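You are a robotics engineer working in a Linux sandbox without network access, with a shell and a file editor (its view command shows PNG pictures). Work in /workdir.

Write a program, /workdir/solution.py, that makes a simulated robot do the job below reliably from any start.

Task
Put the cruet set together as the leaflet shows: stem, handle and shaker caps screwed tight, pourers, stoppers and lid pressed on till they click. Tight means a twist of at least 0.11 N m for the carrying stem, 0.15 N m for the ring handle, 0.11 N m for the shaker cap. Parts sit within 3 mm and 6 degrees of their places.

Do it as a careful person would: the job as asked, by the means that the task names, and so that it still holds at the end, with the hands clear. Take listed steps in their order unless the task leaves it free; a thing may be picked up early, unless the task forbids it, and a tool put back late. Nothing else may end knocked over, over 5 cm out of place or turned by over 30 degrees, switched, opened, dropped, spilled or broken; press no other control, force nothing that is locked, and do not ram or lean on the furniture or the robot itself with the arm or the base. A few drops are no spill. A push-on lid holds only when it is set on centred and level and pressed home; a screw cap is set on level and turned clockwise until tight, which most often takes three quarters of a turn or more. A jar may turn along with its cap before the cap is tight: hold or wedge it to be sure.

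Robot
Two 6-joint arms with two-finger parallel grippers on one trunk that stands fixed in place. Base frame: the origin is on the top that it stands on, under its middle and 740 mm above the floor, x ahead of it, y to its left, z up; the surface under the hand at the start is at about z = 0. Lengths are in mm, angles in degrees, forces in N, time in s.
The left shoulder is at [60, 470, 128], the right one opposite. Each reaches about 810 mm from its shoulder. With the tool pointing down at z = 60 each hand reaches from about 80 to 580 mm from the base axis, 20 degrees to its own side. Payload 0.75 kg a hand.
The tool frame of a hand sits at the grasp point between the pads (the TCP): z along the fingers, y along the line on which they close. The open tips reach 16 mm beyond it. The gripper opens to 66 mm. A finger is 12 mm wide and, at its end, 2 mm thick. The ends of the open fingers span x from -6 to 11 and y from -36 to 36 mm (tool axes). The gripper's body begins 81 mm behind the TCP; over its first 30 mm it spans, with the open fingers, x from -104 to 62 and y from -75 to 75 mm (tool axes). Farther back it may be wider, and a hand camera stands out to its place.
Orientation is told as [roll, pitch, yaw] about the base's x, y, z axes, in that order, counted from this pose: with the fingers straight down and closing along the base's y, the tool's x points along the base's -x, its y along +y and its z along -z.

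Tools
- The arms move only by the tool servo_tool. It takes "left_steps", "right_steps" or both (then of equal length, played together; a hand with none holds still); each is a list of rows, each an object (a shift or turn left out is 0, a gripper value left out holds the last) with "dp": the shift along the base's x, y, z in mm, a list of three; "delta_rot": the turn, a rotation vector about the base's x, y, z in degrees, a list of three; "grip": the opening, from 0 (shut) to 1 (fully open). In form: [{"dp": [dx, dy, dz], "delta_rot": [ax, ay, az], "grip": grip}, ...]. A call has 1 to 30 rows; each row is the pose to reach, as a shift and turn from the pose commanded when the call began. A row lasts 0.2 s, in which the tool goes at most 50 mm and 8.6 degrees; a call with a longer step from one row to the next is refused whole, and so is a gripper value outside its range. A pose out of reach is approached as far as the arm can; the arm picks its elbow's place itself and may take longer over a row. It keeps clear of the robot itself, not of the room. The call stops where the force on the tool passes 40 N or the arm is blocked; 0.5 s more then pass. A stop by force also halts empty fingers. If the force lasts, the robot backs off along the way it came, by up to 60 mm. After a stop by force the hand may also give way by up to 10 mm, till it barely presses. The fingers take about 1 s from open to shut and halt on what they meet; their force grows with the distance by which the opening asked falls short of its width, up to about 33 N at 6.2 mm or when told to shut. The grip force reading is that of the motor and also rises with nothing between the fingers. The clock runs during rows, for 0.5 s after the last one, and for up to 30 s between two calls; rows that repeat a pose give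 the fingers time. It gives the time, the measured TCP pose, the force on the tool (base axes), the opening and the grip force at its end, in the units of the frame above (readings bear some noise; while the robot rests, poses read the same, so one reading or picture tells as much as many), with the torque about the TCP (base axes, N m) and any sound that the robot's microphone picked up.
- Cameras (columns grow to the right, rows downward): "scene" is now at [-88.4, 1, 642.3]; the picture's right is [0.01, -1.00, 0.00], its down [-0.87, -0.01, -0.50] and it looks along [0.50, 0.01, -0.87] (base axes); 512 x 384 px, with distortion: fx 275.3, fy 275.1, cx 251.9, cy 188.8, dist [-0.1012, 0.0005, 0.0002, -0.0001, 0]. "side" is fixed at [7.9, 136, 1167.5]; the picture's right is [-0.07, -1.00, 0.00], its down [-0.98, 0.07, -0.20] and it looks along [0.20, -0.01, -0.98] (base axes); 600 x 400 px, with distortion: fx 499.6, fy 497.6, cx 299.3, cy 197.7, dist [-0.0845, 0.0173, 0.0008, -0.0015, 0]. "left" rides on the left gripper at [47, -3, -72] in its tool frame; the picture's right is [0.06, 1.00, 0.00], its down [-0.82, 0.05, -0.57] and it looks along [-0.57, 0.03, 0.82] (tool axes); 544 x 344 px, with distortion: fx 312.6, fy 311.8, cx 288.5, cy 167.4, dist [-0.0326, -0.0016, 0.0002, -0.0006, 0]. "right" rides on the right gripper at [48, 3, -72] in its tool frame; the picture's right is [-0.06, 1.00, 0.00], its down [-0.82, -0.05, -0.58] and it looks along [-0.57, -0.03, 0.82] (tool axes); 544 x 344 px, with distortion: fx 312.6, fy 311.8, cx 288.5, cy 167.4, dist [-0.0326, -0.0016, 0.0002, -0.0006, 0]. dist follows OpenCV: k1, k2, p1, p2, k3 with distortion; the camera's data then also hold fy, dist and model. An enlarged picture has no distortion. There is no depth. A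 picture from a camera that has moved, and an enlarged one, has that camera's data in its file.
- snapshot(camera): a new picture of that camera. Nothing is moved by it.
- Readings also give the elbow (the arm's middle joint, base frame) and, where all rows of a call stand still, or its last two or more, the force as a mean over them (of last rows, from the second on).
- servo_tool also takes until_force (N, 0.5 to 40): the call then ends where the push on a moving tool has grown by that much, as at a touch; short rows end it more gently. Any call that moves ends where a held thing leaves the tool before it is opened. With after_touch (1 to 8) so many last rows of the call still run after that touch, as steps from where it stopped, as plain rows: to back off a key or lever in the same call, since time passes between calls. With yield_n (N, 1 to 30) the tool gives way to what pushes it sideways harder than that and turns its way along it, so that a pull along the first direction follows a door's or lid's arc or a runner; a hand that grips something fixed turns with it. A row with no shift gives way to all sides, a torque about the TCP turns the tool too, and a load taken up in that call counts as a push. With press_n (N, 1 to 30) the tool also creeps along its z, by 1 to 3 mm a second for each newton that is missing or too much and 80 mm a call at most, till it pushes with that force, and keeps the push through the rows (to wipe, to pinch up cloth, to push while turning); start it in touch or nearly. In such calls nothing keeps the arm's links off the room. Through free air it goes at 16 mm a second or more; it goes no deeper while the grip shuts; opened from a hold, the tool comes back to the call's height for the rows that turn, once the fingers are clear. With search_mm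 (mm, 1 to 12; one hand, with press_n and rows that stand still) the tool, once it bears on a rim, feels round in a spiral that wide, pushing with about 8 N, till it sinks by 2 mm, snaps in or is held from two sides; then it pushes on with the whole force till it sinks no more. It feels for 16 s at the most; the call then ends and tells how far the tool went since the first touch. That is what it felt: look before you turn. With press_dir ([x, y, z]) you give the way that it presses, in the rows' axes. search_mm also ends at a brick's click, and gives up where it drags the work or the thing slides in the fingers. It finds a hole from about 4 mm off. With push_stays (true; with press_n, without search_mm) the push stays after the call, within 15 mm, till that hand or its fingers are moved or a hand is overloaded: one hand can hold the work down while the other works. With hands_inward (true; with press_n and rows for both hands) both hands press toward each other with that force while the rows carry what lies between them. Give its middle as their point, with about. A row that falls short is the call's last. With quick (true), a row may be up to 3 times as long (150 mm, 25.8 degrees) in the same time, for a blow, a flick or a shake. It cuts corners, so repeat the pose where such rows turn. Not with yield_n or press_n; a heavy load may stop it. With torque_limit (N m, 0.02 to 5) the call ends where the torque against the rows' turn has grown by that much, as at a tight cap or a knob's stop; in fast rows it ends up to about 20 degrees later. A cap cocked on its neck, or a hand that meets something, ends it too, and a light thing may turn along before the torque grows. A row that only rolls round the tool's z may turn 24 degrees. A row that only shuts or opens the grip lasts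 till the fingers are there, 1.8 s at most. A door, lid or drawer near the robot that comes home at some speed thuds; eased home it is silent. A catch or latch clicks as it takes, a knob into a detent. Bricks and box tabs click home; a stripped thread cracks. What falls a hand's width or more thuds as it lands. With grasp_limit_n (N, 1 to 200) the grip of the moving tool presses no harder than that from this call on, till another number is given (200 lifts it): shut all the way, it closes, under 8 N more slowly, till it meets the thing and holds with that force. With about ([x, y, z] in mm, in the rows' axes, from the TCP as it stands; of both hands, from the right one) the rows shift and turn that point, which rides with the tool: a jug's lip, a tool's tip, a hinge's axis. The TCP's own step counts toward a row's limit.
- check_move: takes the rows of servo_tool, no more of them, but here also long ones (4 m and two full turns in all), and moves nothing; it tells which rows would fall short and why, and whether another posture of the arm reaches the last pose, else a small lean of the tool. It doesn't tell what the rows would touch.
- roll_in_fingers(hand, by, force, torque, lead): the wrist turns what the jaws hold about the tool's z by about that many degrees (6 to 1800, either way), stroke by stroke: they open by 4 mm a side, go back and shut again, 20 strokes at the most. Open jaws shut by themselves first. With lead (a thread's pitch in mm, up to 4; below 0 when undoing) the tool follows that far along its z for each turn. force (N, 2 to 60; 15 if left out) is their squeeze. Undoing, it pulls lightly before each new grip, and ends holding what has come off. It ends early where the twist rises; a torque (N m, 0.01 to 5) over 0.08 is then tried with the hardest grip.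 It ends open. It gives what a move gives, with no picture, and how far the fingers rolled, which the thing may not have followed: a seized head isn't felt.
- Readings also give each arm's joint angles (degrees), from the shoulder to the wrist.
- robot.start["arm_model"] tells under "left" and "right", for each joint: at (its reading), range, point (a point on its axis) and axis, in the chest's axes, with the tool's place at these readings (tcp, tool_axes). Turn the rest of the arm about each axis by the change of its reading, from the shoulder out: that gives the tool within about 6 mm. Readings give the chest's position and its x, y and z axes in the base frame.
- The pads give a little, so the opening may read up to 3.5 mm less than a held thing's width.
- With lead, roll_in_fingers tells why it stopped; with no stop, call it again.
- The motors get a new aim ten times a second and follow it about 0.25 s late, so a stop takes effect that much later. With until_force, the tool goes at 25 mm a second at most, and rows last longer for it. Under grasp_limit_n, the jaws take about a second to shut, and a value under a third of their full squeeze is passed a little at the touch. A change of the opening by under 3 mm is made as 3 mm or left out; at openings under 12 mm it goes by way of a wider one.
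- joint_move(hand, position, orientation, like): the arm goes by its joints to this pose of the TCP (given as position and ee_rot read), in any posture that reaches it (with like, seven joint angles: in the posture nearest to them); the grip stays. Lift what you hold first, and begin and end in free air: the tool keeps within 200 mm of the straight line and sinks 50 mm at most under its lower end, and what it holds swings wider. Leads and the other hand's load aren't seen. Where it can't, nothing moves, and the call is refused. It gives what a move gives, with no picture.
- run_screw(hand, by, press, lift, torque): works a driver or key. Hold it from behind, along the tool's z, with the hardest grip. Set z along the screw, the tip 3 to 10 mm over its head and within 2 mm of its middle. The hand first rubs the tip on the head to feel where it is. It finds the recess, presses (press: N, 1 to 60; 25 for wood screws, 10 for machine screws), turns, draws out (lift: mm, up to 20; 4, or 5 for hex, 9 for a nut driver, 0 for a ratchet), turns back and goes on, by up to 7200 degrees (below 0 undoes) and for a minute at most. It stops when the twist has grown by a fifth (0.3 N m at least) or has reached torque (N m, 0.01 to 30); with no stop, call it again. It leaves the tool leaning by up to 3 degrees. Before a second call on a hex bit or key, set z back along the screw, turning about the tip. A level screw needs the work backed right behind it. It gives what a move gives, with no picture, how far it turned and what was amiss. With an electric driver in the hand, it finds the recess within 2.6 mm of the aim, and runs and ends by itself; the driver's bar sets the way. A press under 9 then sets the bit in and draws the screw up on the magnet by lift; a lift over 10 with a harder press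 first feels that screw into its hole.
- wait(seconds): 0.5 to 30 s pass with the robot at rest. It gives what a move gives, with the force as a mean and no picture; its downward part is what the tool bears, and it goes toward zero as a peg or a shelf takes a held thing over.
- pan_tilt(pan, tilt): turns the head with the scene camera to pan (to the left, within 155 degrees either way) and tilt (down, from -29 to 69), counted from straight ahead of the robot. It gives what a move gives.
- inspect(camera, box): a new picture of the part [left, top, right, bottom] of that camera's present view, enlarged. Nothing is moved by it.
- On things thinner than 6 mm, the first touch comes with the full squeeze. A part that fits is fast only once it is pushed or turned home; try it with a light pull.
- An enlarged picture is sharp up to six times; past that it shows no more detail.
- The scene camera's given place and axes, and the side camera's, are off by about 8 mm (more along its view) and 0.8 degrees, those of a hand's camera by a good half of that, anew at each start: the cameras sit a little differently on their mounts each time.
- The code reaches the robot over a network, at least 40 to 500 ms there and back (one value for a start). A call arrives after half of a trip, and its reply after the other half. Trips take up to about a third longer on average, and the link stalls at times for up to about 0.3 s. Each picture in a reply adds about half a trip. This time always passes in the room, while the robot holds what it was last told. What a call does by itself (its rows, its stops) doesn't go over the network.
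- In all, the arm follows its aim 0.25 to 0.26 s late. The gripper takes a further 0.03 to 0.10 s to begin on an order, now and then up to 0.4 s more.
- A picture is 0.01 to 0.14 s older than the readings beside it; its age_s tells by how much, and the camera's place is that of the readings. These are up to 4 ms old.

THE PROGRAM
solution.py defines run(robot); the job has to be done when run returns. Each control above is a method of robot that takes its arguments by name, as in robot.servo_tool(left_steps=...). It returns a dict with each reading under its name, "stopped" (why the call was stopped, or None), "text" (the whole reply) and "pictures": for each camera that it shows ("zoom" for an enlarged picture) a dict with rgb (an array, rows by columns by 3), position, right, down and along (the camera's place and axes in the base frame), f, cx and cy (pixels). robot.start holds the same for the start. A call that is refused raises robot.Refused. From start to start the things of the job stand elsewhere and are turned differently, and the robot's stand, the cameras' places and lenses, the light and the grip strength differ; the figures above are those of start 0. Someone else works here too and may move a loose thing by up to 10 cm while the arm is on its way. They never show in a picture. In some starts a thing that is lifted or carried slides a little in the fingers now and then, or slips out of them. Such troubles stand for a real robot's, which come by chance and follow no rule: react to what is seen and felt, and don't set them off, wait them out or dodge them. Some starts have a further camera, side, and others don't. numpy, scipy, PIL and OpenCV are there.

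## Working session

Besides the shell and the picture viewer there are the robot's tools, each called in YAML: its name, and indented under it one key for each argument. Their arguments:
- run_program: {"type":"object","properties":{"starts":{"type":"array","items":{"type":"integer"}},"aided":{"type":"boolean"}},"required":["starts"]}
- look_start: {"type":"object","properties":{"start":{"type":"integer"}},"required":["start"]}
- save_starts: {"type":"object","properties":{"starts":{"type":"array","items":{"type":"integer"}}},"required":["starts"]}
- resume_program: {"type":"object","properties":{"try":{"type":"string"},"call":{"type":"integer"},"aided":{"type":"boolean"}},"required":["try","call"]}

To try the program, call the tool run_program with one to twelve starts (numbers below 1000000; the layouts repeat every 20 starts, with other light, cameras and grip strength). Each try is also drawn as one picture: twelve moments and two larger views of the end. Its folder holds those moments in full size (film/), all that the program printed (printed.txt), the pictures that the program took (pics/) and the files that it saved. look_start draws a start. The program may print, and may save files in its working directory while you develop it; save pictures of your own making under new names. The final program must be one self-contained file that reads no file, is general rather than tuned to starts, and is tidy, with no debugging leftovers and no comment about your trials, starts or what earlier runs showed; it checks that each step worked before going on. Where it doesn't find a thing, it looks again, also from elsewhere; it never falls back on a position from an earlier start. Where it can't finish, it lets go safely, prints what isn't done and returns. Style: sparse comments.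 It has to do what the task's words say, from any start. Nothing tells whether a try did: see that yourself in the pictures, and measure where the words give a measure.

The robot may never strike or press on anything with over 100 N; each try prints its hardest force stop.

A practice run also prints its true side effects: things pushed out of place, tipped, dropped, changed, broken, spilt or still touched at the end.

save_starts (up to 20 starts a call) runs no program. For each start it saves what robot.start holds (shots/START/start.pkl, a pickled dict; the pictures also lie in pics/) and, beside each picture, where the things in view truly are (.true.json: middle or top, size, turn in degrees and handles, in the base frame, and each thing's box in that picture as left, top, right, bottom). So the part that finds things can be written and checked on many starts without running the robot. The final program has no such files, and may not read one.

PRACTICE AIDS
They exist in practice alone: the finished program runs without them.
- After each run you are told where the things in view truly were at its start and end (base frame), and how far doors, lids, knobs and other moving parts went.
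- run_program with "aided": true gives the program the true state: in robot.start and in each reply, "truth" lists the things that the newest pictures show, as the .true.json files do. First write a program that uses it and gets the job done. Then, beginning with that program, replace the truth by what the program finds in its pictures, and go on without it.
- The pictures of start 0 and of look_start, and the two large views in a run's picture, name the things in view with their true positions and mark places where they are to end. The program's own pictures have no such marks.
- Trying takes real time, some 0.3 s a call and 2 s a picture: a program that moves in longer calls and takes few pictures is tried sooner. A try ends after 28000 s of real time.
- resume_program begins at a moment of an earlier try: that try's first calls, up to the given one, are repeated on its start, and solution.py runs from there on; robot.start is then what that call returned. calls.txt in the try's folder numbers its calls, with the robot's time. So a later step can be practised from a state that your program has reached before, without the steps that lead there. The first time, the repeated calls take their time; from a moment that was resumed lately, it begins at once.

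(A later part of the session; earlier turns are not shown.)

```bash
cd /workdir && sed -n 278,425p src/job.py
```

```text
        options = []
        for spin, cost in grip_spins(kind, pose):
            grip = grasp(kind, spin, lean, roll)
            T, opening = pose @ grip, pinch(kind, inv(grip))[1] + 2 * PLAY
            options.append((cost + awkwardness(room, arm.hand, T, opening, way_out(kind, pose, T)) + self.whim(), T))
        return cheapest(options)

    def best_put(self, room, arm, part, in_hand, goal):
        """The best tool frame for bringing a held part to a goal; the ring is to lie along the block."""
        kind, options, opening = part.kind, [], pinch(part.kind, in_hand)[1] + 2 * PLAY
        seated = np.allclose(goal, part.seat.pose)
        on_stem, rise = kind is RING and seated, part.seat.depth + HOVER if seated else 30
        for spin in [0] if stance(goal) else range(0, 360, 15 if on_stem else kind.period or 15):
            pose = goal @ standing([0, 0, 0], spin - 4 * on_stem)
            T = pose @ inv(in_hand)
            cost = awkwardness(room, arm.hand, T, opening, way_out(kind, pose, T), rise * Z)
            options.append((cost + self.whim() + 20 * (on_stem and spin % 180 > 0), T))
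        return cheapest(options)

    def plan_carrying(self, room, part, start, goal, most=np.inf):
        """The cost, arm and tool frame of the best way to take a part from one pose to another."""
        best = (most, None, None)
        for (cost, lean, roll), arm in itertools.product(grip_leans(part.kind, start, goal), self.arms):
            if cost < best[0] and max(np.linalg.norm(T[:3, 3] - shoulder(arm.hand)) for T in (start, goal)) < 780:
                first, take = self.best_take(room, arm, part.kind, start, lean, roll)
                if cost + first < best[0]:
                    second = self.best_put(room, arm, part, inv(take) @ start, goal)[0]
                    best = cheapest([best, (cost + first + second, arm, take)])
        return best

    def stopovers(self, room, part, start):
        """Poses in which a part could be set down in free space, as it is or more upright."""
        spots = np.array([(x, y, 0.0) for x in range(100, 480, 20) for y in range(-400, 401, 20)])
        spots = spots[np.hypot(spots[:, 0] - 60, np.abs(spots[:, 1]) - 470) > 240]
        spots[:, 2] = ground(spots, self.things())
        pegs = [(*apply(t.pose, peg)[:2], 0, 0, 0, 5, 20) for t in self.trays if t.pose is not None for peg in PEGS]
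        around = Room([p for p in room.prisms if p[6] > TRAY_FLOOR] + pegs)
        spots = spots[around.gaps(spots * [1, 1, 0]) > 29]
        poses = [T for T in stances(part.kind, True) if stance(T) == 1 and stance(start)]
        poses = poses[::1 + len(poses) // 10] + stances(part.kind, False)[::2] * (stance(start) < 2)
        for target in ((60, 0, 0), start[:3, 3], (400, 0, 0), (200, 130, 0), (200, -130, 0), (300, 400, 0), (300, -400, 0)):
            for spot in sorted(spots, key=lambda spot: np.linalg.norm(spot - target))[:1]:
                yield from (shifted(T, spot) for T in poses if around.clearance(apply(T, part.kind.points) + spot) > 6)

    def choose(self, part, toll):
        """The arm and tool frame that take a part, and where it is first set down if that saves more than the toll."""
        room, seat = self.room(part), part.seat.pose
        best = (*self.plan_carrying(room, part, part.pose, seat), None)
        direct = best[0]  # dev
        for stop in self.stopovers(room, part, part.pose) if best[0] > toll + 4 else ():
            second, arm, _ = self.plan_carrying(room, part, stop, seat, min(best[0] - toll, 35))
            if arm or stance(stop) < stance(part.pose):
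                second = second if arm else 60
                first, arm, take = self.plan_carrying(room, part, part.pose, stop, best[0] - toll - second)
                best = (first + second + toll, arm, take, stop) if arm else best
        if best[1] is None:
            raise Setback(f'neither arm can bring the {part.name} to its place')
        log('CHOOSE', part.name, best[1].hand, round(best[0], 1), round(direct, 1), round(angle(-best[2][:3, 2], part.pose[:3, 2])), state_of(best[2]), 'ends' * int(abs(best[2][:3, 1] @ part.pose[:3, 2]) > .7), best[3] is not None and (best[3][:3, 3], best[3][:3, 2]))
        return best[1:]

    def descend(self, arm, part, take, opening):
        """Brings the open fingers from above a part to either side of it."""
        out = way_out(part.kind, part.pose, take)
        arm.open_to(opening)
        miss = arm.settle(take, PAD, (np.linalg.norm(out) - 12, 5), unit(out), within=1.3)
        if np.linalg.norm(miss) > 4:
            raise Setback(f'the fingers do not get down to the {part.name}')

    def grip(self, arm, part, width):
        arm.shut()
        if abs(arm.width - width + 1.5) > 3.5:
            raise Setback(f'the {part.name} is not between the fingers')

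    def let_go(self, arm, part, opening):
        """Opens the fingers and draws them clear."""
        here, arm.load = arm.pose, None
        arm.open_to(opening)
        arm.glide(here, shifted(here, way_out(part.kind, part.pose, here)), stride=10)

    def inspect(self, arm, part):
        """Finds a loose part anew from close by; tells whether it was about where it was taken to be."""
        kind, before = part.kind, part.pose
        arm.open_to(min(kind.width + 30, 66))
        spot = np.r_[part.middle[:2], ground(part.middle[None], self.things())]
        unsure = kind in TIPPY or stance(before) or part.held_before
        fit = self.examine(arm, part, others=[shifted(T, spot) for T in stances(kind, True)] if unsure else ())
        if fit.share < SEEN:
            part.not_at += [spot] * (fit.share < GONE or self.setbacks > 1)
            part.pose = None
            raise Setback(f'the {part.name} is not where it was seen')
        part.pose = rested(kind, fit.pose)
        if part.pose[2, 2] > 0.97 and not kind.period:
            part.pose = standing(part.pose[:3, 3], bearing(before[:, 0]))
        log('   found', pose_gap(part.pose, before), TRUE(part))
        return np.abs(pose_gap(part.pose, before) / [12, 12, 12, 15, 15, 15]).max() < 1

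    def pick_up(self, arm, part, take):
        height, width = pinch(part.kind, inv(take) @ part.pose)
        self.descend(arm, part, take, width + 2 * PLAY)
        self.grip(arm, part, width)
        in_hand = inv(arm.pose) @ part.pose
        in_hand[1, 3] -= apply(in_hand, height * Z)[1]
        self.origin, part.turned, part.twists, part.snapped, part.held_before = part.pose, 0.0, [], False, True
        arm.load, arm.in_hand = part, in_hand
        part.not_at.clear()
        self.examine_load(arm)
        arm.glide(take, shifted(take, 30 * Z), stride=5)

    def put_down(self, arm, goal=None):
        """Sets the held part down at a goal, or else at the handiest free spot."""
        part, room = arm.load, self.room()
        self.examine_load(arm)
        cost, put = (np.inf, None) if goal is None else self.best_put(room, arm, part, arm.in_hand, goal)
        if cost == np.inf:
            cost, put, goal = cheapest([(*self.best_put(room, arm, part, arm.in_hand, T), T)
                                        for T in self.stopovers(room, part, self.origin)] + [(np.inf, None, None)])
        if cost == np.inf:
            put, goal = self.origin @ inv(arm.in_hand), self.origin
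        self.make_way(arm)
        self.travel(arm, shifted(put, 30 * Z))
        self.examine_load(arm)
        put = seating(arm.in_hand, goal, put)
        if arm.settle(shifted(put, 4 * Z), arm.in_hand[:3, 3], [12], within=1.5)[2] > 3:
            raise Setback(f'the {part.name} does not get down to the table')
        arm.glide(shifted(put, 4 * Z), shifted(put, -1.5 * Z), stride=2)
        self.let_go(arm, part, pinch(part.kind, arm.in_hand)[1] + 2 * PLAY)
        part.pose = rested(part.kind, put @ arm.in_hand)

    def fetch(self, part):
        """Picks a part up so that it can be brought to its seat; returns the arm that holds it."""
        toll = 9
        for _ in range(7):
            (arm, take, stopover), planned = self.choose(part, toll), part.pose
            self.make_way(arm)
            self.travel(arm, shifted(take, way_out(part.kind, planned, take)))
            if self.inspect(arm, part):
                self.pick_up(arm, part, part.pose @ inv(planned) @ take)
                if stopover is None:
                    return arm
                self.put_down(arm, stopover)
                toll += 8
        raise Setback(f'no hold is found on the {part.name}')

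    def peck(self, arm, put, clear):
        """Lowers the held part from over the mouth to its seat; if it meets the rim, lifts it clear again.

        A tall part is pressed only lightly, or it would swing between the pads.
        """
```

```bash
cd /workdir && cat src/arm.py src/plan.py
```

```text
# ---------------------------------------------------------------- cameras and arms

class Setback(Exception):
    """A step did not work out and has to be begun again."""


def enlarge(robot, name, camera, points):
    """A picture of the part of a camera's view that holds the given points."""
    lens = robot.start['pictures'][name]
    size = np.array(lens['rgb'].shape[1::-1], float)
    c = apply(inv(camera), points)
    xy = np.clip(c[:, :2] / np.maximum(c[:, 2:], 10), -1.1, 1.1)
    uv = xy * (1 + lens['dist'][0] * (xy ** 2).sum(1, keepdims=True)) * lens['f'] + [lens['cx'], lens['cy']]
    low, high = np.clip(uv.min(0), 0, size), np.clip(uv.max(0), 0, size)
    half = size / 2 * np.clip(max((high - low) / size), 0.35, 1)
    centre = np.clip((low + high) / 2, half, size - half)
    box = np.clip(np.round(np.r_[centre - half, centre + half]), 0, np.r_[size, size])
    return robot.inspect(camera=name, box=[int(b) for b in box])['pictures']['zoom']


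def padded(points, margin):
    return np.concatenate([points + s * margin * axis for s in (-1, 1) for axis in (X, Y)])


def between(hand, a, b, stride, swing):
    """Tool frames along the line from one set of joint angles (left out) to another, in steps no longer than given."""
    rough = [fk(hand, q) for q in np.linspace(a, b, 6)]
    gaps = np.array([pose_gap(T, U) for T, U in zip(rough, rough[1:])]).reshape(-1, 2, 3)
    n = int(5 * (np.linalg.norm(gaps, axis=2) / [stride, swing]).max()) + 1
    return [fk(hand, q) for q in np.linspace(a, b, n + 1)[1:]]


class Arm:
    """One arm. Its poses are true ones: the readings, corrected by the calibrated joint offsets.

    The joints sag under the arm's weight and lag in friction, and the commanded pose, aim, allows for both:
    drive tells from -1 to 1 which way each joint is being moved, and trim is the sag learnt on the spot.
    """

    GIVE = np.array([0.3, 0.18, 0.18, 2.0, 2.0, 3.0])  # degrees for each N m

    def __init__(self, robot, hand):
        self.robot, self.hand = robot, hand
        self.offsets, self.drive, self.trim = np.zeros((3, 6))
        self.load = self.in_hand = None
        self.heard = set()
        self.note({**robot.start, 'text': ''})
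        self.aim, self.adrift = self.aim_for(self.pose), True
        self.nominal = self.mount = inv(self.read) @ camera_frame(robot.start['pictures'][hand])

    def note(self, reply):
        self.reply, self.read = reply, read_pose(reply, self.hand)
        self.width, self.joints = reply[self.hand + '_width'], ik(self.hand, self.read)
        self.heard.update(sound for sound in ('snap', 'click', 'crack') if sound in reply['text'])
        if self.load:
            self.load.pose = self.pose @ self.in_hand

    @property
    def pose(self):
        return fk(self.hand, ik(self.hand, self.read) + self.offsets)

    def aim_for(self, T, force=0.0):
        """The next command on a path: it brings the tool to a frame, where it bears down with a force."""
        q, reach = ik(self.hand, T) - self.offsets, np.linalg.norm(span(self.hand, T)[:2])
        if force:
            levers = np.array([(fk(self.hand, q + 0.01 * e) - fk(self.hand, q))[2, 3] for e in np.eye(6)])
            q = q - self.GIVE * force * levers / np.radians(0.01) / 1000
        self.drive, self.joints = np.clip(self.drive + (q - self.joints) / 0.04, -1, 1), q
        sag, lag = [0, 0.0023 * reach, 0.57, 0, 0, 0], [0.23, 0.0012 * reach, 0.35, 0.11, 0.06, 0.25]
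        return fk(self.hand, q - self.trim - sag + self.drive * lag)

    def anchor(self):
        """Sets the command anew in free air, since a stop leaves it unknown."""
        if self.adrift:
            aim = self.aim_for(self.pose)
            rot = Rotation.from_matrix(aim[:3, :3] @ DOWN).as_euler('xyz', degrees=True)
            try:
                self.note(self.robot.joint_move(hand=self.hand, position=aim[:3, 3].tolist(), orientation=rot.tolist(),
                                                like=list(self.reply[self.hand + '_joint angles'])))
                self.aim, self.adrift = aim, False
            except self.robot.Refused:
                pass

    def send(self, rows, **options):
        self.note(self.robot.servo_tool(**{self.hand + '_steps': rows}, **options))
        short = 'out of reach' in self.reply['text']
        if self.reply['stopped'] or short:
            self.aim, self.adrift = self.read, True
        if self.load and self.width < self.load.kind.width - 7:
            lost, self.load = self.load, None
            lost.pose = None
            raise Setback(f'the {lost.name} has slipped out of the fingers')
        if short:
            raise Setback(f'the {self.hand} arm has fallen short')
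        return self.reply['stopped']

    def command(self, aims, **options):
        """Runs through commanded frames; tells why it stopped early, if it did."""
        path = [self.aim]
        for T in aims:
            last, gap = path[-1], pose_gap(T, path[-1])
            n = int(max(np.linalg.norm(gap[:3]) / 45, np.linalg.norm(gap[3:]) / 8.2)) + 1
            path += [step_pose(last, gap * k / n) for k in range(1, n + 1)]
        for part in np.array_split(path[1:], 1 + (len(path) - 2) // 30):
            gaps = [pose_gap(T, self.aim).tolist() for T in part]
            self.aim = part[-1]
            if self.send([{'dp': g[:3], 'delta_rot': g[3:]} for g in gaps], **options):
                return self.reply['stopped']
        return None

    def play(self, poses, **options):
        return self.command([self.aim_for(T) for T in poses], **options)

    def follow(self, postures):
        """Moves through free air along a path of joint angles, starting and ending gently."""
        path, self.trim = [fk(self.hand, postures[0])], np.zeros(6)
        path += [T for a, b in zip(postures, postures[1:]) for T in between(self.hand, a, b, 38.0, 7.5)]
        first, last = (step_pose(T, pose_gap(U, T) / 2) for T, U in (path[:2], path[-2:]))
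        if self.play([first, *path[1:-1], last, path[-1], path[-1]]):
            raise Setback(f'the {self.hand} arm was stopped on its way')

    def glide(self, a, b, stride=4.0):
        """Moves straight from one tool frame to a nearby one."""
        gap = pose_gap(b, a)
        n = int(max(np.linalg.norm(gap[:3]) / stride, np.linalg.norm(gap[3:]) / 6)) + 1
        if self.play([step_pose(a, gap * min(k, n) / n) for k in range(1, n + 2)]):
            raise Setback(f'the {self.hand} hand was stopped')

    def settle(self, T, point, gaps=(), way=Z, within=0.7):
        """Brings a point of the tool to where it lies at T, by way of halts at gaps before it; returns the miss."""
        here = self.pose
        for k, gap in enumerate((*gaps, 0, 0, 0, 0)):
            goal = shifted(T, gap * way)
            self.glide(here, goal, stride=4 + gap / 4 + np.linalg.norm((goal - here)[:3, 3]) / 8)
            here, miss = goal, apply(self.pose, point) - apply(goal, point)
            log('   settle', k, gap, miss)
            near = np.linalg.norm(miss * [1, 1, 0.5]) < within * (1 + 0.25 * (k - len(gaps)))
            if not gap and (near or (k and miss @ way > 4)):
                break
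            error = wrap(ik(self.hand, self.pose) - ik(self.hand, goal))
            self.trim = np.clip(self.trim + (0.5 if k else 0.85) * error, -1.2, 1.2)
        return miss

    @property
    def twist(self):
        """The torque against a clockwise turn, with the wrist's own friction in it."""
        return -self.read[:3, 2] @ self.reply[self.hand + '_torque']

    def open_to(self, width):
        if abs(width - self.width) > 2:
            self.send([{'grip': float(np.clip(width / 66.0, 0, 1))}], grasp_limit_n=200)

    def shut(self):
        self.send([{'grip': 0.0}] * 3, grasp_limit_n=200)

    def view_from(self, tool, picture, masked=True):
        """The view that a picture gives with the tool at a frame, but for what the fingers cover."""
        view, pts = View(picture, tool @ self.mount), finger_points(self.width, (TIP, -10, -50))
        for finger in (pts[pts[:, 1] >= 0], pts[pts[:, 1] <= 0]) if masked else ():
            uv = np.clip(view.project(apply(tool, finger)), -9000, 9000)
            cv2.fillConvexPoly(view.covered, cv2.convexHull(uv.astype(np.int32)), 1)
        view.covered = cv2.dilate(view.covered, np.ones((2 * int(view.f / 150) + 1,) * 2, np.uint8))
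        return view

    def view(self, points, masked=True):
        picture = enlarge(self.robot, self.hand, self.pose @ self.mount, points)
        self.read = camera_frame(picture) @ inv(self.nominal)
        return self.view_from(self.pose, picture, masked)

    @property
    def outer_points(self):
        """Points on the fingers and on what they hold, in the tool's frame."""
        fingers = finger_points(self.width)
        return np.r_[fingers, apply(self.in_hand, self.load.kind.points)] if self.load else fingers

    def find_mount(self):
        """Finds where the camera really sits from the fingers in its picture."""
        for width in (40, 30, 52):
            self.open_to(width)
            tool = self.pose
            view = self.view(apply(tool, padded(finger_points(self.width, (TIP, -15)), 6)), masked=False)
            view.camera = self.nominal
            starts = [frame(d * self.nominal[:3, 2]) for d in range(-24, 25, 4)]
            fit = max((refine([view], [Fingers(self.width)], np.eye(4), belief(8, 0.5), search=14, start=T)
                       for T in starts), key=lambda f: f.share)
            if fit.share > 0.8:
                self.mount = inv(fit.pose) @ self.nominal
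                return
        raise Setback(f'the {self.hand} camera does not show its fingers')


# ---------------------------------------------------------------- planning

class Room:
    """What stands in the way, as upright prisms."""

    def __init__(self, prisms):
        self.prisms = np.array(prisms, float).reshape(-1, 7)

    def gaps(self, points):
        """How far each point is from the nearest prism, up to 30."""
        p = self.prisms
        if len(points):
            low, high = points.min(0), points.max(0)
            reach = np.hypot(p[:, 3], p[:, 4]) + p[:, 5] + 30
            aside = np.abs(p[:, :2] - np.clip(p[:, :2], low[:2], high[:2])).max(1)
            p = p[(p[:, 6] > low[2] - 30) & (aside < reach)]
        c, s = np.cos(np.radians(p[:, 2])), np.sin(np.radians(p[:, 2]))
        dx, dy = points[:, :1] - p[:, 0], points[:, 1:2] - p[:, 1]
        u, v = np.abs(dx * c + dy * s) - p[:, 3], np.abs(dy * c - dx * s) - p[:, 4]
        flat = np.sqrt(np.maximum(u, 0) ** 2 + np.maximum(v, 0) ** 2) + np.minimum(np.maximum(u, v), 0) - p[:, 5]
        up = points[:, 2:] - p[:, 6]
        apart = np.sqrt(np.maximum(flat, 0) ** 2 + np.maximum(up, 0) ** 2) + np.minimum(np.maximum(flat, up), 0)
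        return apart.min(1, initial=30.0)

    def clearance(self, points):
        return float(self.gaps(points).min())


def body_clearance(room, hand, T):
    """Clearance of the gripper's body, the wrist and the forearm."""
    elbow, wrist, _ = links(hand, ik(hand, T))
    forearm = wrist + np.outer(np.linspace(0, 0.7, 6), elbow - wrist)
    return min(room.clearance(apply(T, HOUSING)), room.clearance(padded(forearm - 25 * Z, 30)))


def route(room, arm, goal):
    """A free path of joint angles from where the arm stands to a tool frame; open vessels are kept upright."""
    hand, start, parts = arm.hand, arm.pose, arm.outer_points

    def clearance(T):
        return min(room.clearance(apply(T, parts)), body_clearance(room, hand, T))

    def tilt(T):
        return angle((T @ arm.in_hand)[:3, 2], Z) if arm.load and arm.load.kind in VESSELS else 0

    ends, most_tilt = [(T[:3, 3], clearance(T) - 2) for T in (start, goal)], max(45, tilt(start) + 5, tilt(goal) + 5)

    def free(a, b, margin):
        if min(outreach(q) for q in np.linspace(a, b, 7)[1:]) < min(90, outreach(first), outreach(last)) - 5:
            return False
        for T in between(hand, a, b, 15.0, 7.0)[::-1]:
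            need = min(margin, *(c + 0.2 * np.linalg.norm(T[:3, 3] - p) for p, c in ends))
            if tilt(T) > most_tilt or clearance(T) < need:
                return False
        return True

    first, last = ik(hand, start), ik(hand, goal)
    for rise in (None, 0, 35, 70, 110):
        vias = [] if rise is None else [shifted(T, (max(start[2, 3], goal[2, 3]) + rise - T[2, 3]) * Z) for T in (start, goal)]
        path = [first, *(np.clip(ik(hand, T), *JOINT_RANGE) for T in vias), last]
        if all(free(a, b, 22.0) for a, b in zip(path, path[1:])):
            return path
    path = explore(first, last, lambda a, b: free(a, b, 20.0)) or explore(first, last, lambda a, b: free(a, b, 12.0))
    if not path:
        raise Setback(f'the {hand} arm finds no free way')
    return path


def explore(first, last, free, tries=700):
    """Grows random trees of postures from both ends till they meet; returns the shortened path, if any."""
    chance, weight = np.random.default_rng(), np.array([3, 3, 2, 1, 1, 0.7])
    low = np.maximum(np.minimum(first, last) - [25, 40, 10, 35, 25, 35], JOINT_RANGE[0])
    high = np.minimum(np.maximum(first, last) + [25, 10, 50, 35, 25, 35], JOINT_RANGE[1])
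    trees = [[[first]], [[last]]]

    def grow(tree, q):
        branch = min(tree, key=lambda b: np.linalg.norm((b[-1] - q) * weight))
        for step in np.linspace(branch[-1], q, 2 + int(np.linalg.norm((branch[-1] - q) * weight) / 25))[1:]:
            if not free(branch[-1], step):
                return branch, False
            branch = branch + [step]
            tree.append(branch)
        return branch, True

    for k in range(tries):
        one, _ = grow(trees[k % 2], chance.uniform(low, high))
        other, met = grow(trees[1 - k % 2], one[-1])
        if met:
            rest, path = (other + one[::-1]) if k % 2 else (one + other[::-1]), [first]
            while len(rest) > 1:
                rest = rest[next((i for i in range(len(rest) - 1, 1, -1) if free(rest[0], rest[i])), 1):]
                path.append(rest[0])
            return path
    return None


PAD, NAIL = np.array([1.5, 0.0, TIP - 4]), np.array([3.5, 0.0, TIP])
PLAY = 4.5


def grasp(kind, spin, lean, roll=0):
    """The tool in a thing's own frame, with the pads at its grip."""
    R = turn(spin * Z) @ turn(lean * Y) @ turn(roll * Z) @ DOWN
    return frame(pinch(kind, R.T)[0] * Z - R @ PAD, R)


def grip_leans(kind, start, goal):
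    """The leans and rolls of the tool, each after its cost, in which a thing may go from one pose to another.

    A lean below zero brings the camera low, where it sees the seat badly.
    """
    best = {(0, 0): [(0, 0)], (1, 0): [(0, 68), (10, -58)], (1, 1): [(0, 90), (0, -90)], (2, 1): [(0, 135), (0, -135)]}
    out = [(cost + (more / (12 if -40 < lean + more < 0 else 15)) ** 2, lean + more, 0)
           for cost, lean in best.get((stance(start), stance(goal)), ()) for more in range(-35, 45, 5)]
    out = [option for option in out if fits_in_hand(kind, option[1])]
    return sorted(out + [(3, 90, 90), (3, -90, 90)] * (stance(start) == stance(goal) == 1 and kind.height < 45))


def grip_spins(kind, pose):
    """The ways round its own axis that a thing can be gripped, each with its cost.

    On a round thing that lies, the jaws may bank to keep clear of a neighbour.
    """
    if stance(pose) != 1:
        return [(spin, 0.0) for spin in range(0, 360, kind.period or 15)]
    level = bearing(pose[:3, :3].T @ np.cross(Z, pose[:3, 2]))
    return [(level + side + bank, (bank / 12) ** 2) for side in (-90, 90)
            for bank in ((0,) if kind.period else (0, -9, 9, -17, 17, -25, 25))]


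def seating(in_hand, goal, like, step=1):
    """The tool frame near the given one that brings a held thing to a goal, turned by a multiple of step."""
    spin = bearing((inv(goal) @ like @ in_hand)[:, 0])
    return goal @ standing([0, 0, 0], step * round(spin / step)) @ inv(in_hand)


def way_out(kind, pose, T):
    """The shift that takes open fingers clear of a thing: upward, or backward if the tool lies low."""
    way = unit(Z - T[:3, 1] * T[2, 1]) if T[2, 2] < -0.7 else -T[:3, 2]
    return way * (((apply(pose, kind.points) - apply(T, PAD)) @ way).max() + 20)


def awkwardness(room, hand, T, opening, *shifts):
    """The cost of working at a tool frame and of reaching it by the given shifts."""
    cost = 0.7 * strain(hand, T) + 0.5 * max(strain(hand, shifted(T, d)) for d in shifts)
    body = body_clearance(room, hand, T) if cost < 60 else 0
    if body < 5:
        return np.inf
    fingers = room.clearance(apply(T, finger_points(opening)))
    return cost + (max(0, 7 - fingers) / 2) ** 2 + 3 * max(0, 2 - fingers) ** 2 + (max(0, 22 - body) / 5) ** 2


def lookout(room, arm, target, roll, lean, distance):
    """A tool frame, near the one asked for, from which the hand's camera sees a target; else None."""
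    ahead, options = bearing(target - shoulder(arm.hand)), []
    for other, extra in itertools.product(range(-40, 50, 5), (0, 40, 80)):
        T = frame_of([0, 0, 0, ahead + roll, 0, other])
        T = shifted(T, target - apply(T, arm.mount[:3, 3] + (distance + extra) * unit([-0.36, 0, 0.93])))
        cost = strain(arm.hand, T) + ((other - lean) / 12) ** 2 + extra / 30
        if (cost < 40 and T[2, 3] > 130 and body_clearance(room, arm.hand, T) > 29
                and room.clearance(apply(T, finger_points(66)) - 25 * Z) > 29):
            options.append((cost, T))
    return cheapest(options)[1] if options else None


def doubt(view, thing, point, others):
    """By how many mm a fit to a view leaves the place of a point on a thing uncertain."""
    P, _, normal = view.edges(thing.kind.shapes, thing.pose, others)
    if len(P) < 20:
        return 9.0
    J = (pixel_rates(view, thing.pose @ frame(point), P - point) * normal[..., None]).sum(1)
    information = belief([6, 6, 2], [0.6, 0.6, 8]) + J.T @ J * min(0.2, 12 / len(P))
    return float(np.sqrt(np.trace(np.linalg.inv(information)[:2, :2])))


def vantage(room, arm, seat, hover, things):
    """The given tool frame, or one beside it from which a seat is seen better past the held part."""
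    base, options = seat.base, []
    others = screens(base, base.pose, [t for t in things if t is not arm.load])
    for shift in [0 * Z] + [turn(a * Z) @ [d, 0, 8] for d in (20, 40, 60) for a in range(0, 360, 45)]:
        T = shifted(hover, shift)
        gap = min(min(room.clearance(apply(U, arm.outer_points)), body_clearance(room, arm.hand, U))
                  for U in (T, shifted(hover, shift / 3), shifted(hover, shift / 1.5)))
        if gap > 10 or not options:
            view = arm.view_from(T, arm.robot.start['pictures'][arm.hand])
            error = doubt(view, base, seat.place[:3, 3], others + [(arm.load.kind.shapes, T @ arm.in_hand)])
            options.append((error ** 2 + (np.linalg.norm(shift) / 110) ** 2 + 0.08 * shift.any() + strain(arm.hand, T) / 12, T, error))
    log('   vantage', round(options[0][2], 2), round(cheapest(options)[2], 2), (cheapest(options)[1] - hover)[:3, 3])
    return cheapest(options)[1]


def cheapest(options):
    return min(options, key=lambda option: option[0])


def fits_in_hand(kind, lean):
    """Whether a thing gripped at this lean stays clear of the gripper's body."""
    points = apply(inv(grasp(kind, 0, lean)), kind.points)
    return not any(np.all((points > np.array(low) - 6) & (points < np.array(high) + 6), axis=1).any()
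                   for low, high in HOUSINGS)
```

```bash
cd /workdir && cat src/see.py src/model.py
```

```text
# ---------------------------------------------------------------- finding things

GONE, SEEN, SURE = 0.2, 0.36, 0.62  # shares of a thing's outline that are found
TINTS = {  # hue and its tolerance, range of saturation, range of brightness; the most telling first
    'green': (102, 32, (0.42, 2), (0.1, 2)), 'red': (0, 17, (0.42, 2), (0.12, 2)),
    'blue': (222, 35, (0.13, 2), (0.1, 2)), 'black': (0, 360, (-1, 2), (-1, 0.4)),
    'wood': (33, 13, (0.33, 2), (0.15, 2)), 'steel': (0, 360, (-1, 0.3), (0.2, 0.88)),
    'grey': (0, 360, (-1, 0.2), (0.25, 0.8)), 'white': (0, 360, (-1, 0.17), (0.62, 9)),
    'pale': (0, 360, (-1, 0.3), (0.2, 9))}


def panorama(robot):
    """The work space as one picture, pieced together from enlargements of the head camera's view."""
    lens = robot.start['pictures']['scene']
    size = np.array(lens['rgb'].shape[1::-1])
    tiles = []
    for left, top in itertools.product((0.07, 0.333, 0.596), (0.17, 0.45)):
        box = np.r_[left, top, left + 1 / 3, top + 1 / 3] * np.r_[size, size]
        tiles.append(robot.inspect(camera='scene', box=[int(b) for b in box])['pictures']['zoom'])
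    return stitch(tiles)


def stitch(tiles, f=800.0):
    size = np.array(tiles[0]['rgb'].shape[1::-1])
    corners = np.array([(c - [t['cx'], t['cy']]) * f / t['f'] for t in tiles for c in (0 * size, size)])
    centre, whole = -corners.min(0), tuple(np.ptp(corners, axis=0).astype(int))
    ramps = [np.minimum(np.arange(n), np.arange(n)[::-1]).astype(np.float32) for n in size[::-1]]
    weight = np.minimum.outer(*ramps)[..., None] ** 2
    total = 0
    for t in tiles:
        k = f / t['f']
        M = np.column_stack([k * np.eye(2), centre - 0.5 - k * (np.array([t['cx'], t['cy']]) - 0.5)])
        total = total + cv2.warpAffine(np.dstack([t['rgb'] * weight, weight]), M, whole)
    rgb = (total[..., :3] / np.maximum(total[..., 3:], 1e-3)).astype(np.uint8)
    view = View({'rgb': rgb, 'f': f, 'cx': centre[0], 'cy': centre[1]}, camera_frame(tiles[0]))
    view.covered = cv2.dilate((total[..., 3] < 1).astype(np.uint8), np.ones((5, 5), np.uint8))
    return view


def stances(kind, toppled):
    """The ways a thing may rest on a level, as frames whose middle is over the origin."""
    out = [standing([0, 0, 0], yaw) for yaw in np.arange(0, kind.period or 1, np.clip(500 / kind.radius, 8, 20))]
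    for yaw in np.arange(0, 360, np.clip(1000 / kind.height, 8, 20)) if toppled else ():
        rest, slope = (6.5, 6) if kind is RING else (kind.radius, 0)
        R = turn(yaw * Z) @ turn((90 + slope) * Y) @ turn(90 * Z)
        out.append(frame(rest * Z - R[:, 2] * kind.height / 2, R))
    return out + [frame(kind.height * Z, DOWN)] * (toppled and kind in (CAP, LID))


def rested(kind, T):
    """A fitted pose without the tilt and roll that only stand for its errors."""
    if abs(T[2, 2]) > 0.97:
        R = turn(bearing(T[:, 0]) * Z) @ turn(90 * stance(T) * X)
        return frame(apply(T, kind.grip_height * Z) - kind.grip_height * R[:, 2], R)
    level = unit(np.cross(Z, T[:3, 2]))
    return frame(T[:3, 3], np.column_stack([level, np.cross(T[:3, 2], level), T[:3, 2]]))


def screens(thing, T, things):
    """The shapes that may hide parts of a thing at a pose."""
    return [(t.kind.shapes, t.pose) for t in things if t is not thing and t.kind is not TRAY
            and np.linalg.norm(t.middle[:2] - T[:2, 3]) < 110 + thing.kind.radius + 20 * (t.kind is BLOCK)]


def best_fit(view, kind, guesses, screen, search):
    """The best fit from several guesses, each a pose with its prior; a poor one is tried again from all around."""
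    tries = [(refine([view], kind.shapes, T, prior, screen, search), T, prior) for T, prior in guesses]
    if len(tries) > 1: log('   options', [(round(o[0].share, 2), round(bearing(o[1][:, 2])) if abs(o[1][2, 2]) < .9 else round(o[1][2, 2])) for o in sorted(tries, key=lambda o: -o[0].share)[:6]])  # dev
    fit, T, prior = max(tries, key=lambda t: t[0].share)
    around = np.r_[[0 * Z], view.camera[:3, :3].T, -view.camera[:3, :3].T]
    for k, step in enumerate((2.5, 2, 4, 1.5)):
        starts = [shifted(fit.pose if k else T, step * d) for d in around if fit.share < SURE]
        fit = max([fit] + [refine([view], kind.shapes, T, prior, screen, 1.0, U) for U in starts], key=lambda f: f.share)
    return refine([view], kind.shapes, T, prior, screen, start=fit.pose)


def ground(spots, things):
    """The height of the level under each spot."""
    z = np.zeros(len(spots))
    for t in things:
        if t.kind in (TRAY, BLOCK):
            half, level = (TRAY_HALF, TRAY_FLOOR) if t.kind is TRAY else (BLOCK_HALF, BLOCK_TOP)
            z[np.all(np.abs((spots[:, :2] - t.pose[:2, 3]) @ t.pose[:2, :2]) < half, axis=1)] = level
    return z


class Finder:
    """Searches a view for things by their colours and outlines, among the things known so far."""

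    def __init__(self, view):
        self.view, self.known = view, []
        self.tensors, self.masks = {}, {}
        self.open = 1 - view.covered.astype(np.float32)
        pixels = view.smooth[::4, ::4][view.covered[::4, ::4] == 0]
        order = np.argsort(pixels.sum(1))
        white = pixels[order[int(0.9 * len(order)):int(0.97 * len(order))]].mean(0)
        self.hsv = cv2.cvtColor(view.smooth / np.maximum(white, 0.8 * white.max()), cv2.COLOR_RGB2HSV)

    def accept(self, thing):
        """Takes a thing as known, so that its colour and its edges are not claimed again."""
        self.known.append(thing)
        view, kind = self.view, thing.kind
        width = view.f / np.linalg.norm(thing.middle - view.camera[:3, 3])
        for uv in view.edges(kind.shapes, thing.pose, spacing=2)[1]:
            cv2.circle(self.open, uv.astype(int).tolist(), int(3 * width + 0.5), 0, -1)
        for r, low, high in kind.bulk if kind not in (BLOCK, TRAY, RING) else ():
            uv = view.project(apply(thing.pose, np.r_[circle(r, low, 3)[0], circle(r, high, 3)[0]]))
            cv2.fillConvexPoly(self.open, cv2.convexHull(np.clip(uv, -9000, 9000).astype(np.int32)), 0)

    def mask(self, tint):
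        if tint not in self.masks:
            hue, tolerance, *ranges = TINTS[tint]
            inside = [(tolerance - np.abs(wrap(self.hsv[..., 0] - hue))) / 10]
            for k, (low, high) in enumerate(ranges, 1):
                inside += [(self.hsv[..., k] - low) / 0.1, (high - self.hsv[..., k]) / 0.1]
            self.masks[tint] = np.clip(np.min(inside, axis=0) + 0.5, 0, 1).astype(np.float32)
        return self.masks[tint]

    def tensor(self, blur):
        """How strongly each pixel lies on an edge, by direction."""
        blur = 1.5 ** round(np.log(max(blur, 1.0)) / np.log(1.5))
        if blur not in self.tensors:
            smooth = cv2.GaussianBlur(self.view.smooth, (0, 0), 0.5 * blur)
            gx, gy = (cv2.Sobel(smooth, cv2.CV_32F, *d) / 8 * blur ** 0.5 for d in ((1, 0), (0, 1)))
            tensor = np.dstack([(gx * gx).sum(2), 2 * (gx * gy).sum(2), (gy * gy).sum(2)])
            tensor = cv2.GaussianBlur(tensor * (self.view.covered == 0)[..., None], (0, 0), 0.7 * blur)
            self.tensors[blur] = tensor / (tensor[..., :1] + tensor[..., 2:] + 14)
        return self.tensors[blur] * self.open[..., None]

    def spots(self, thing, low, high, step):
        """The places between two corners where a thing could rest."""
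        spots = np.stack(np.meshgrid(*(np.arange(a, b, step) for a, b in zip(low, high))), -1).reshape(-1, 2)
        spots = np.column_stack([spots, ground(spots, self.known)])
        room = Room(FIXTURES + [p for t in self.known if t.kind is not CUP for p in t.prisms()[2 * (t.kind is TRAY):]
                                if t.kind is not BLOCK])
        gaps = np.concatenate([room.gaps(part) for part in np.array_split(spots, 1 + len(spots) // 2000)])
        keep = gaps > min(0.6 * thing.kind.radius, 9)
        for spot in thing.not_at:
            keep &= np.linalg.norm(spots[:, :2] - spot[:2], axis=1) > 15
        if thing.kind in (BLOCK, TRAY) or thing.tint == 'wood':
            keep &= spots[:, 2] < (1 if thing.kind in (BLOCK, TRAY) else BLOCK_TOP)
        return spots[keep]

    def candidates(self, thing, poses, low, high):
        """The poses, best first, at which a thing's outline and colour roughly suit the picture."""
        view, kind = self.view, thing.kind
        step = float(np.clip(kind.radius / 12, 2.5, 9))
        distance = np.linalg.norm(np.r_[(low + high) / 2, 0] - view.camera[:3, 3])
        size = step * view.f / distance
        tensor, mask = self.tensor(0.5 * size), self.mask(thing.tint) * self.open
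        spots = self.spots(thing, low, high, step)
        uv = view.project(spots + apply(poses[0], kind.core)[:, 2].mean() * Z).astype(int)
        spots, uv = spots[view.clear(uv)], uv[view.clear(uv)]
        spots = spots[cv2.blur(mask, (int(20 * size),) * 2)[uv[:, 1], uv[:, 0]] > 0.04]
        cells = np.floor((spots[:, :2] - low) / (0.2 * distance + 6 * step)) @ [1, 1000]
        found = []
        for cell, T in itertools.product(np.unique(cells), poses):
            places = spots[cells == cell]
            colour = view.sample(view.project(places[:, None] + apply(T, kind.core)), mask).mean(1)
            places, colour = places[colour > 0.3], colour[colour > 0.3]
            P = []
            if len(places):
                P, _, normal = view.edges(kind.shapes, shifted(T, places[np.argmax(colour)]), spacing=1.5 * size)
            if len(P) < 8:
                continue
            every = len(P) // 60 + 1
            P, (nx, ny) = P[::every], normal[::every].T
            t = view.sample(view.project(places[:, None] + apply(T, P)), tensor)
            across = np.maximum((t * np.column_stack([nx * nx, nx * ny, ny * ny])).sum(2), 0)
            score = (across ** 2 / (t[..., 0] + t[..., 2] + 1e-3)).mean(1) + 0.3 * colour
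            for _ in range(2):
                k = np.argmax(score)
                found.append((score[k], shifted(T, places[k])))
                score = np.where(np.linalg.norm(places - places[k], axis=1) < 3 * step, -1, score)
        return [T for score, T in sorted(found, key=lambda f: -f[0]) if score > 0]

    def judge(self, thing, T, search=0.0, among=None):
        """Fits a thing from a rough pose; the fit's share then counts the colour too."""
        view, kind, others = self.view, thing.kind, screens(thing, T, among or self.known)
        fallen = stance(T) > 0 and kind not in TIPPY
        if kind in (BLOCK, TRAY):
            prior = belief(12, [1, 1, 8])
            for _ in range(2):
                T = view.on_table(refine([view], kind.shapes, T, prior, others, 14).pose)
        else:
            leeway = 4 if fallen else 1
            prior = belief([4, 4, leeway], [0.4 * leeway, 0.4 * leeway, 8], pivot=T[:3, 2] * kind.height / 2)
        fit = refine([view], kind.shapes, T, prior, others, search)
        core = apply(fit.pose, kind.core)
        uv = view.project(core)
        seen = view.clear(uv)
        for shapes, U in others:
            seen &= ~hidden(shapes, apply(inv(U), core), apply(inv(U), view.camera[:3, 3]), 0)
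        colour = (view.sample(uv, self.mask(thing.tint)) * seen).sum() / max(seen.sum(), 0.5 * len(seen))
        uv = view.edges(kind.shapes, fit.pose, others)[1]
        unclaimed = view.sample(uv, self.open).mean() if len(uv) else 0.0
        likely = 1.0 if not fallen else 0.8 if thing.held_before else 0.6
        fit.share *= min(1.0, colour + 0.35) * min(1.0, unclaimed + 0.35) * likely
        return fit

    def locate(self, thing, poses, low, high, tries=8):
        """The best fit of a thing between two corners."""
        best, tried = Fit(None, 0.0, 0), []
        for T in self.candidates(thing, poses, np.array(low), np.array(high)):
            if len(tried) < tries and not any(np.abs(pose_gap(T, U) / [8, 8, 8, 25, 25, 25]).max() < 1 for U in tried):
                tried.append(T)
                best = max(best, self.judge(thing, T), key=lambda f: f.share)
        return best


# ---------------------------------------------------------------- the things

BLOCK_TOP, POCKET_FLOOR, TRAY_FLOOR, TRAY_RIM = 35.0, 13.0, 4.0, 17.0
BLOCK_HALF, TRAY_HALF = np.array([105.0, 75.0]), np.array([135.0, 105.0])
SEATS = {'oil cruet': (-63.0, 36.0), 'vinegar cruet': (63.0, 36.0), 'stem': (0.0, 36.0),
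         'salt shaker': (-66.0, -33.0), 'pepper shaker': (66.0, -33.0), 'pot': (0.0, -33.0)}
POCKETS = [lambda step: circle(28.3, BLOCK_TOP, step, SEATS['oil cruet']),
           lambda step: circle(25.3, BLOCK_TOP, step, SEATS['vinegar cruet']),
           lambda step: circle(16.7, BLOCK_TOP, step, SEATS['pot']),
           lambda step: rectangle(17.8, 17.8, BLOCK_TOP, step, SEATS['salt shaker']),
           lambda step: rectangle(17.8, 17.8, BLOCK_TOP, step, SEATS['pepper shaker'])]


class Kind:
    """A kind of thing, standing on its own origin.

    bulk: sections as (radius, bottom, top); hold: height and width of the grip;
    period: after how many degrees it looks the same again, 0 if it is round;
    core: points inside the part that has its colour, by default inside the widest section.
    """

    def __init__(self, shapes, bulk, hold=(0, 0), period=0, core=None):
        self.shapes, self.bulk, self.period = shapes, bulk, period
        self.grip_height, self.width = hold
        self.height, self.radius = bulk[-1][2], max(b[0] for b in bulk)
        corner = 1.35 if period == 90 else 1.0
        self.points = np.concatenate([circle(r * corner, z, 8.0)[0] for r, low, high in bulk
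                                      for z in np.linspace(low, high, 2 + int((high - low) / 20))])
        self.core = filling(*max(bulk)) if core is None else core


def box_points(low, high, step):
    axes = [np.linspace(a, b, 2 + int((b - a) / step)) for a, b in zip(low, high)]
    pts = np.array(list(itertools.product(*axes)))
    return pts[np.any((pts == low) | (pts == high), axis=1)]


def filling(r, low, high):
    return np.concatenate([circle(0.8 * r, z, r)[0] for z in np.linspace(low + 2, high - 2, 4)])


def sheet(half_x, half_y, z):
    return np.array([(x * half_x, y * half_y, z) for x in np.linspace(-1, 1, 7) for y in np.linspace(-1, 1, 5)])


def bottle(r, shoulder_z, neck, neck_z, bore, height, label, grip):
    rise = neck_z - shoulder_z
    curve = [(r + (neck - r) * k, shoulder_z + rise * t, 0)
             for t, k in ((0, 0), (0.24, 0.05), (0.55, 0.55), (0.77, 0.88), (1, 1))]
    shape = Lathe([(r - 1.5, 0, 0), (r, 1.5, 0), *curve, (neck, height - 1, 0), (neck - 1, height, 1)],
                  rings=[(bore, height), *((r + 0.1, z) for z in label)])
    bulk = [(r + 0.3, 0, shoulder_z + 10), (0.72 * r, shoulder_z + 10, neck_z - 8), (neck + 0.3, neck_z - 8, height)]
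    return Kind([shape], bulk, hold=(grip, 2 * r))


def pourer(cork, spout):
    shape = Lathe([(cork - 1.1, 0, 0), (cork, 1.1, 0), (cork, 12.1, 0), (13.45, 12.1, 1), (13.45, 22.9, 0),
                   (13.2, 23.1, 1), (spout, 23.1, 0), (spout, 36.3, 1), (spout - 1, 37.3, 1)])
    return Kind([shape], [(cork, 0, 12.1), (13.4, 12.1, 23.1), (spout, 23.1, 37.3)], hold=(18, 26.8))


def stopper(bore):
    return Kind([Lathe([(8, 0, 1), (8, 18.3, 0), (6, 21.6, 1)], rings=[(bore, 0)])], [(8, 0, 21.6)], hold=(12, 16))


OIL = bottle(27.45, 59.3, 12.4, 92.4, 9.05, 105, (44, 59.3), 42)
VINEGAR = bottle(24.45, 49.2, 10.9, 79.5, 7.6, 92, (31, 47.1), 38)
POURERS = OIL_POURER, VINEGAR_POURER = pourer(8.1, 4.0), pourer(6.6, 3.25)
STOPPERS = OIL_STOPPER, VINEGAR_STOPPER = stopper(4.4), stopper(3.7)
SHAKER = Kind([Slab(16.9, 16.9, 2, 0, 50), Lathe([(12.1, 50, 1), (12.1, 60, 0), (11, 62, 1)], rings=[(8.85, 62)])],
              [(17, 0, 50), (12.2, 50, 62)], hold=(43, 33.8), period=90)
POT = Kind([Lathe([(16, 0, 0), (16, 70, 1)], rings=[(12.8, 70)])], [(16.2, 0, 70)], hold=(57, 32))
STEM = Kind([Lathe([(11, 0, 0), (11, 14, 0), (8, 18.5, 0), (8, 119.5, 0), (7.4, 120.1, 1), (2.9, 120.1, 0),
                    (2.9, 129.4, 0), (2.3, 130, 1)])], [(11, 0, 16), (8, 16, 130)], hold=(52, 16),
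            core=filling(6, 0, 120))
CAP = Kind([Lathe([(15, 0, 0), (15, 12, 0), (13, 14.6, 1)])], [(15.1, 0, 14.6)], hold=(8.5, 30))
LID = Kind([Lathe([(12.5, 0, 0), (12.5, 8, 0), (17, 8, 1), (17, 17.3, 0), (16.5, 18.5, 0), (15.3, 19, 0)])],
           [(12.5, 0, 8), (17, 8, 19)], hold=(14, 34))
RING = Kind([Lathe([(9, 0, 0), (9, 13, 0), (5, 15, 0), (5, 17, 0)]), Hoop(19, 3.5, 37)],
            [(9, 0, 14), (23, 14, 60)], hold=(8.5, 18), period=180,
            core=circle(19, 0, 8)[0][:, [0, 2, 1]] + 37 * Z)
HOOP = Kind(RING.shapes, RING.bulk, hold=(37, 45), period=180)
CUP = Kind([Lathe([(10.3, 0, 0), (10.3, 13, 1)], rings=[(6.8, 13)])], [(10.3, 0, 13)])
BLOCK = Kind([Slab(*BLOCK_HALF, 8, 0, BLOCK_TOP, POCKETS), Lathe([(2.9, BLOCK_TOP, 0), (2.9, 46, 1)], at=SEATS['stem'])],
             [(105, 0, BLOCK_TOP)], period=360, core=sheet(97, 67, BLOCK_TOP))
TRAY = Kind([Slab(*TRAY_HALF, 12, TRAY_RIM - 1, TRAY_RIM)], [(135, 0, TRAY_RIM)], period=180, core=sheet(122, 92, 10))
PEGS = [(0, 0, 0), *itertools.product((-90, 90), (-61, 61), (0,))]
VESSELS, TIPPY = (OIL, VINEGAR, SHAKER, POT), (*POURERS, *STOPPERS)
BLOCK.points = box_points([*-BLOCK_HALF, 0], [*BLOCK_HALF, BLOCK_TOP], 40)
FIXTURES = [(0, 0, 0, 0, 0, 58, 30), (-20, 0, 0, 20, 0, 32, 700),
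            *((*shoulder(hand)[:2], 0, 0, 0, r, top) for hand in SIDE for r, top in ((115, 25), (98, 190)))]


def pinch(kind, in_hand):
    """Height and width of the grip on a thing that lies so in the hand: across it, or from end to end."""
    return (kind.height / 2, kind.height) if abs(in_hand[1, 2]) > 0.7 else (kind.grip_height, kind.width)


class Thing:
    """A thing on the table. Once it sits on a base, place is its pose in the base's frame."""

    def __init__(self, name, kind, tint):
        self.name, self.kind, self.tint = name, kind, tint
        self.pose = self.base = self.place = self.seat = None
        self.turned, self.snapped, self.held_before, self.done = 0.0, False, False, False
        self.not_at, self.idle, self.twists = [], [], []

    @property
    def middle(self):
        return apply(self.pose, self.kind.height / 2 * Z)

    def prisms(self):
        """Its bulk as upright prisms: middle x, y, heading, half length, half width, rounding, top."""
        T = self.pose
        if self.kind is BLOCK:
            stud = apply(T, [*SEATS['stem'], 46])
            return [(*T[:2, 3], bearing(T[:, 0]), 97, 67, 8, T[2, 3] + BLOCK_TOP), (*stud[:2], 0, 0, 0, 3, stud[2])]
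        if self.kind is TRAY:
            out = [(*T[:2, 3], bearing(T[:, 0]), *TRAY_HALF, 0, TRAY_FLOOR - 3), (*T[:2, 3], 0, 0, 0, 1, TRAY_FLOOR + 5)]
            for s, across in itertools.product((-1, 1), np.eye(2)):
                edge = apply(T, np.r_[s * (TRAY_HALF - 2) * across, 0])
                out.append((*edge[:2], bearing(T[:, 0]), *TRAY_HALF * (1 - across), 2, TRAY_RIM))
            return out
        out = []
        for i, (r, low, high) in enumerate(self.kind.bulk):
            c = apply(T, (low + high) / 2 * Z)
            if stance(T) == 1:
                out.append((*c[:2], bearing(T[:, 2]), (high - low) / 2, r, 0, c[2] + r))
            else:
                half = r - 2 if self.kind.period == 90 and i == 0 else 0
                out.append((*c[:2], bearing(T[:, 0]), half, half, r - half, c[2] + (high - low) / 2))
        return out


# ---------------------------------------------------------------- the hand

TIP = 16.4
FINGER = np.array([(TIP, -1.5, 8.5, 1.7), (-10, -11, 13.5, 14), (-50, -26, 24, 30), (-81, -30, 30, 30)])
HOUSINGS = [((-32, -75, -115), (32, 75, -80)), ((35, -14, -95), (62, 14, -58)),
            ((-104, -45, -150), (-30, 45, -81)), ((-35, -35, -235), (35, 35, -115))]


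def finger_points(width, levels=(TIP, 13, 9, 4, -2, -9, -17, -26, -36, -47, -58, -70)):
    out = []
    for z in levels:
        back, front, thick = (np.interp(-z, -FINGER[:, 0], FINGER[:, k]) for k in (1, 2, 3))
        out += [(x, s * (width / 2 + y), z) for s in (-1, 1) for y in (0, thick)
                for x in np.linspace(back, front, 3 if z > -20 else 5)]
    return np.array(out)


HOUSING = np.concatenate([box_points(low, high, step) for (low, high), step in zip(HOUSINGS, (13, 11, 15, 24))])


class Fingers:
    """The edges of the fingertips that a hand's camera sees, in the tool's frame."""

    def __init__(self, width):
        self.half = width / 2 - 0.12

    def inside(self, p, margin):
        return np.zeros(p.shape[:-1], bool)

    def contour(self, eye, step):
        path = np.array([(-14.4, 3.6, -19.6), (-1.5, 0, TIP), (8.5, 0, TIP), (8.5, 1.7, TIP), (13.4, 13.8, -9.6)])
        path = path + self.half * Y
        return join([line(a * (1, s, 1), b * (1, s, 1), step) for s in (-1, 1) for a, b in zip(path, path[1:])])
```

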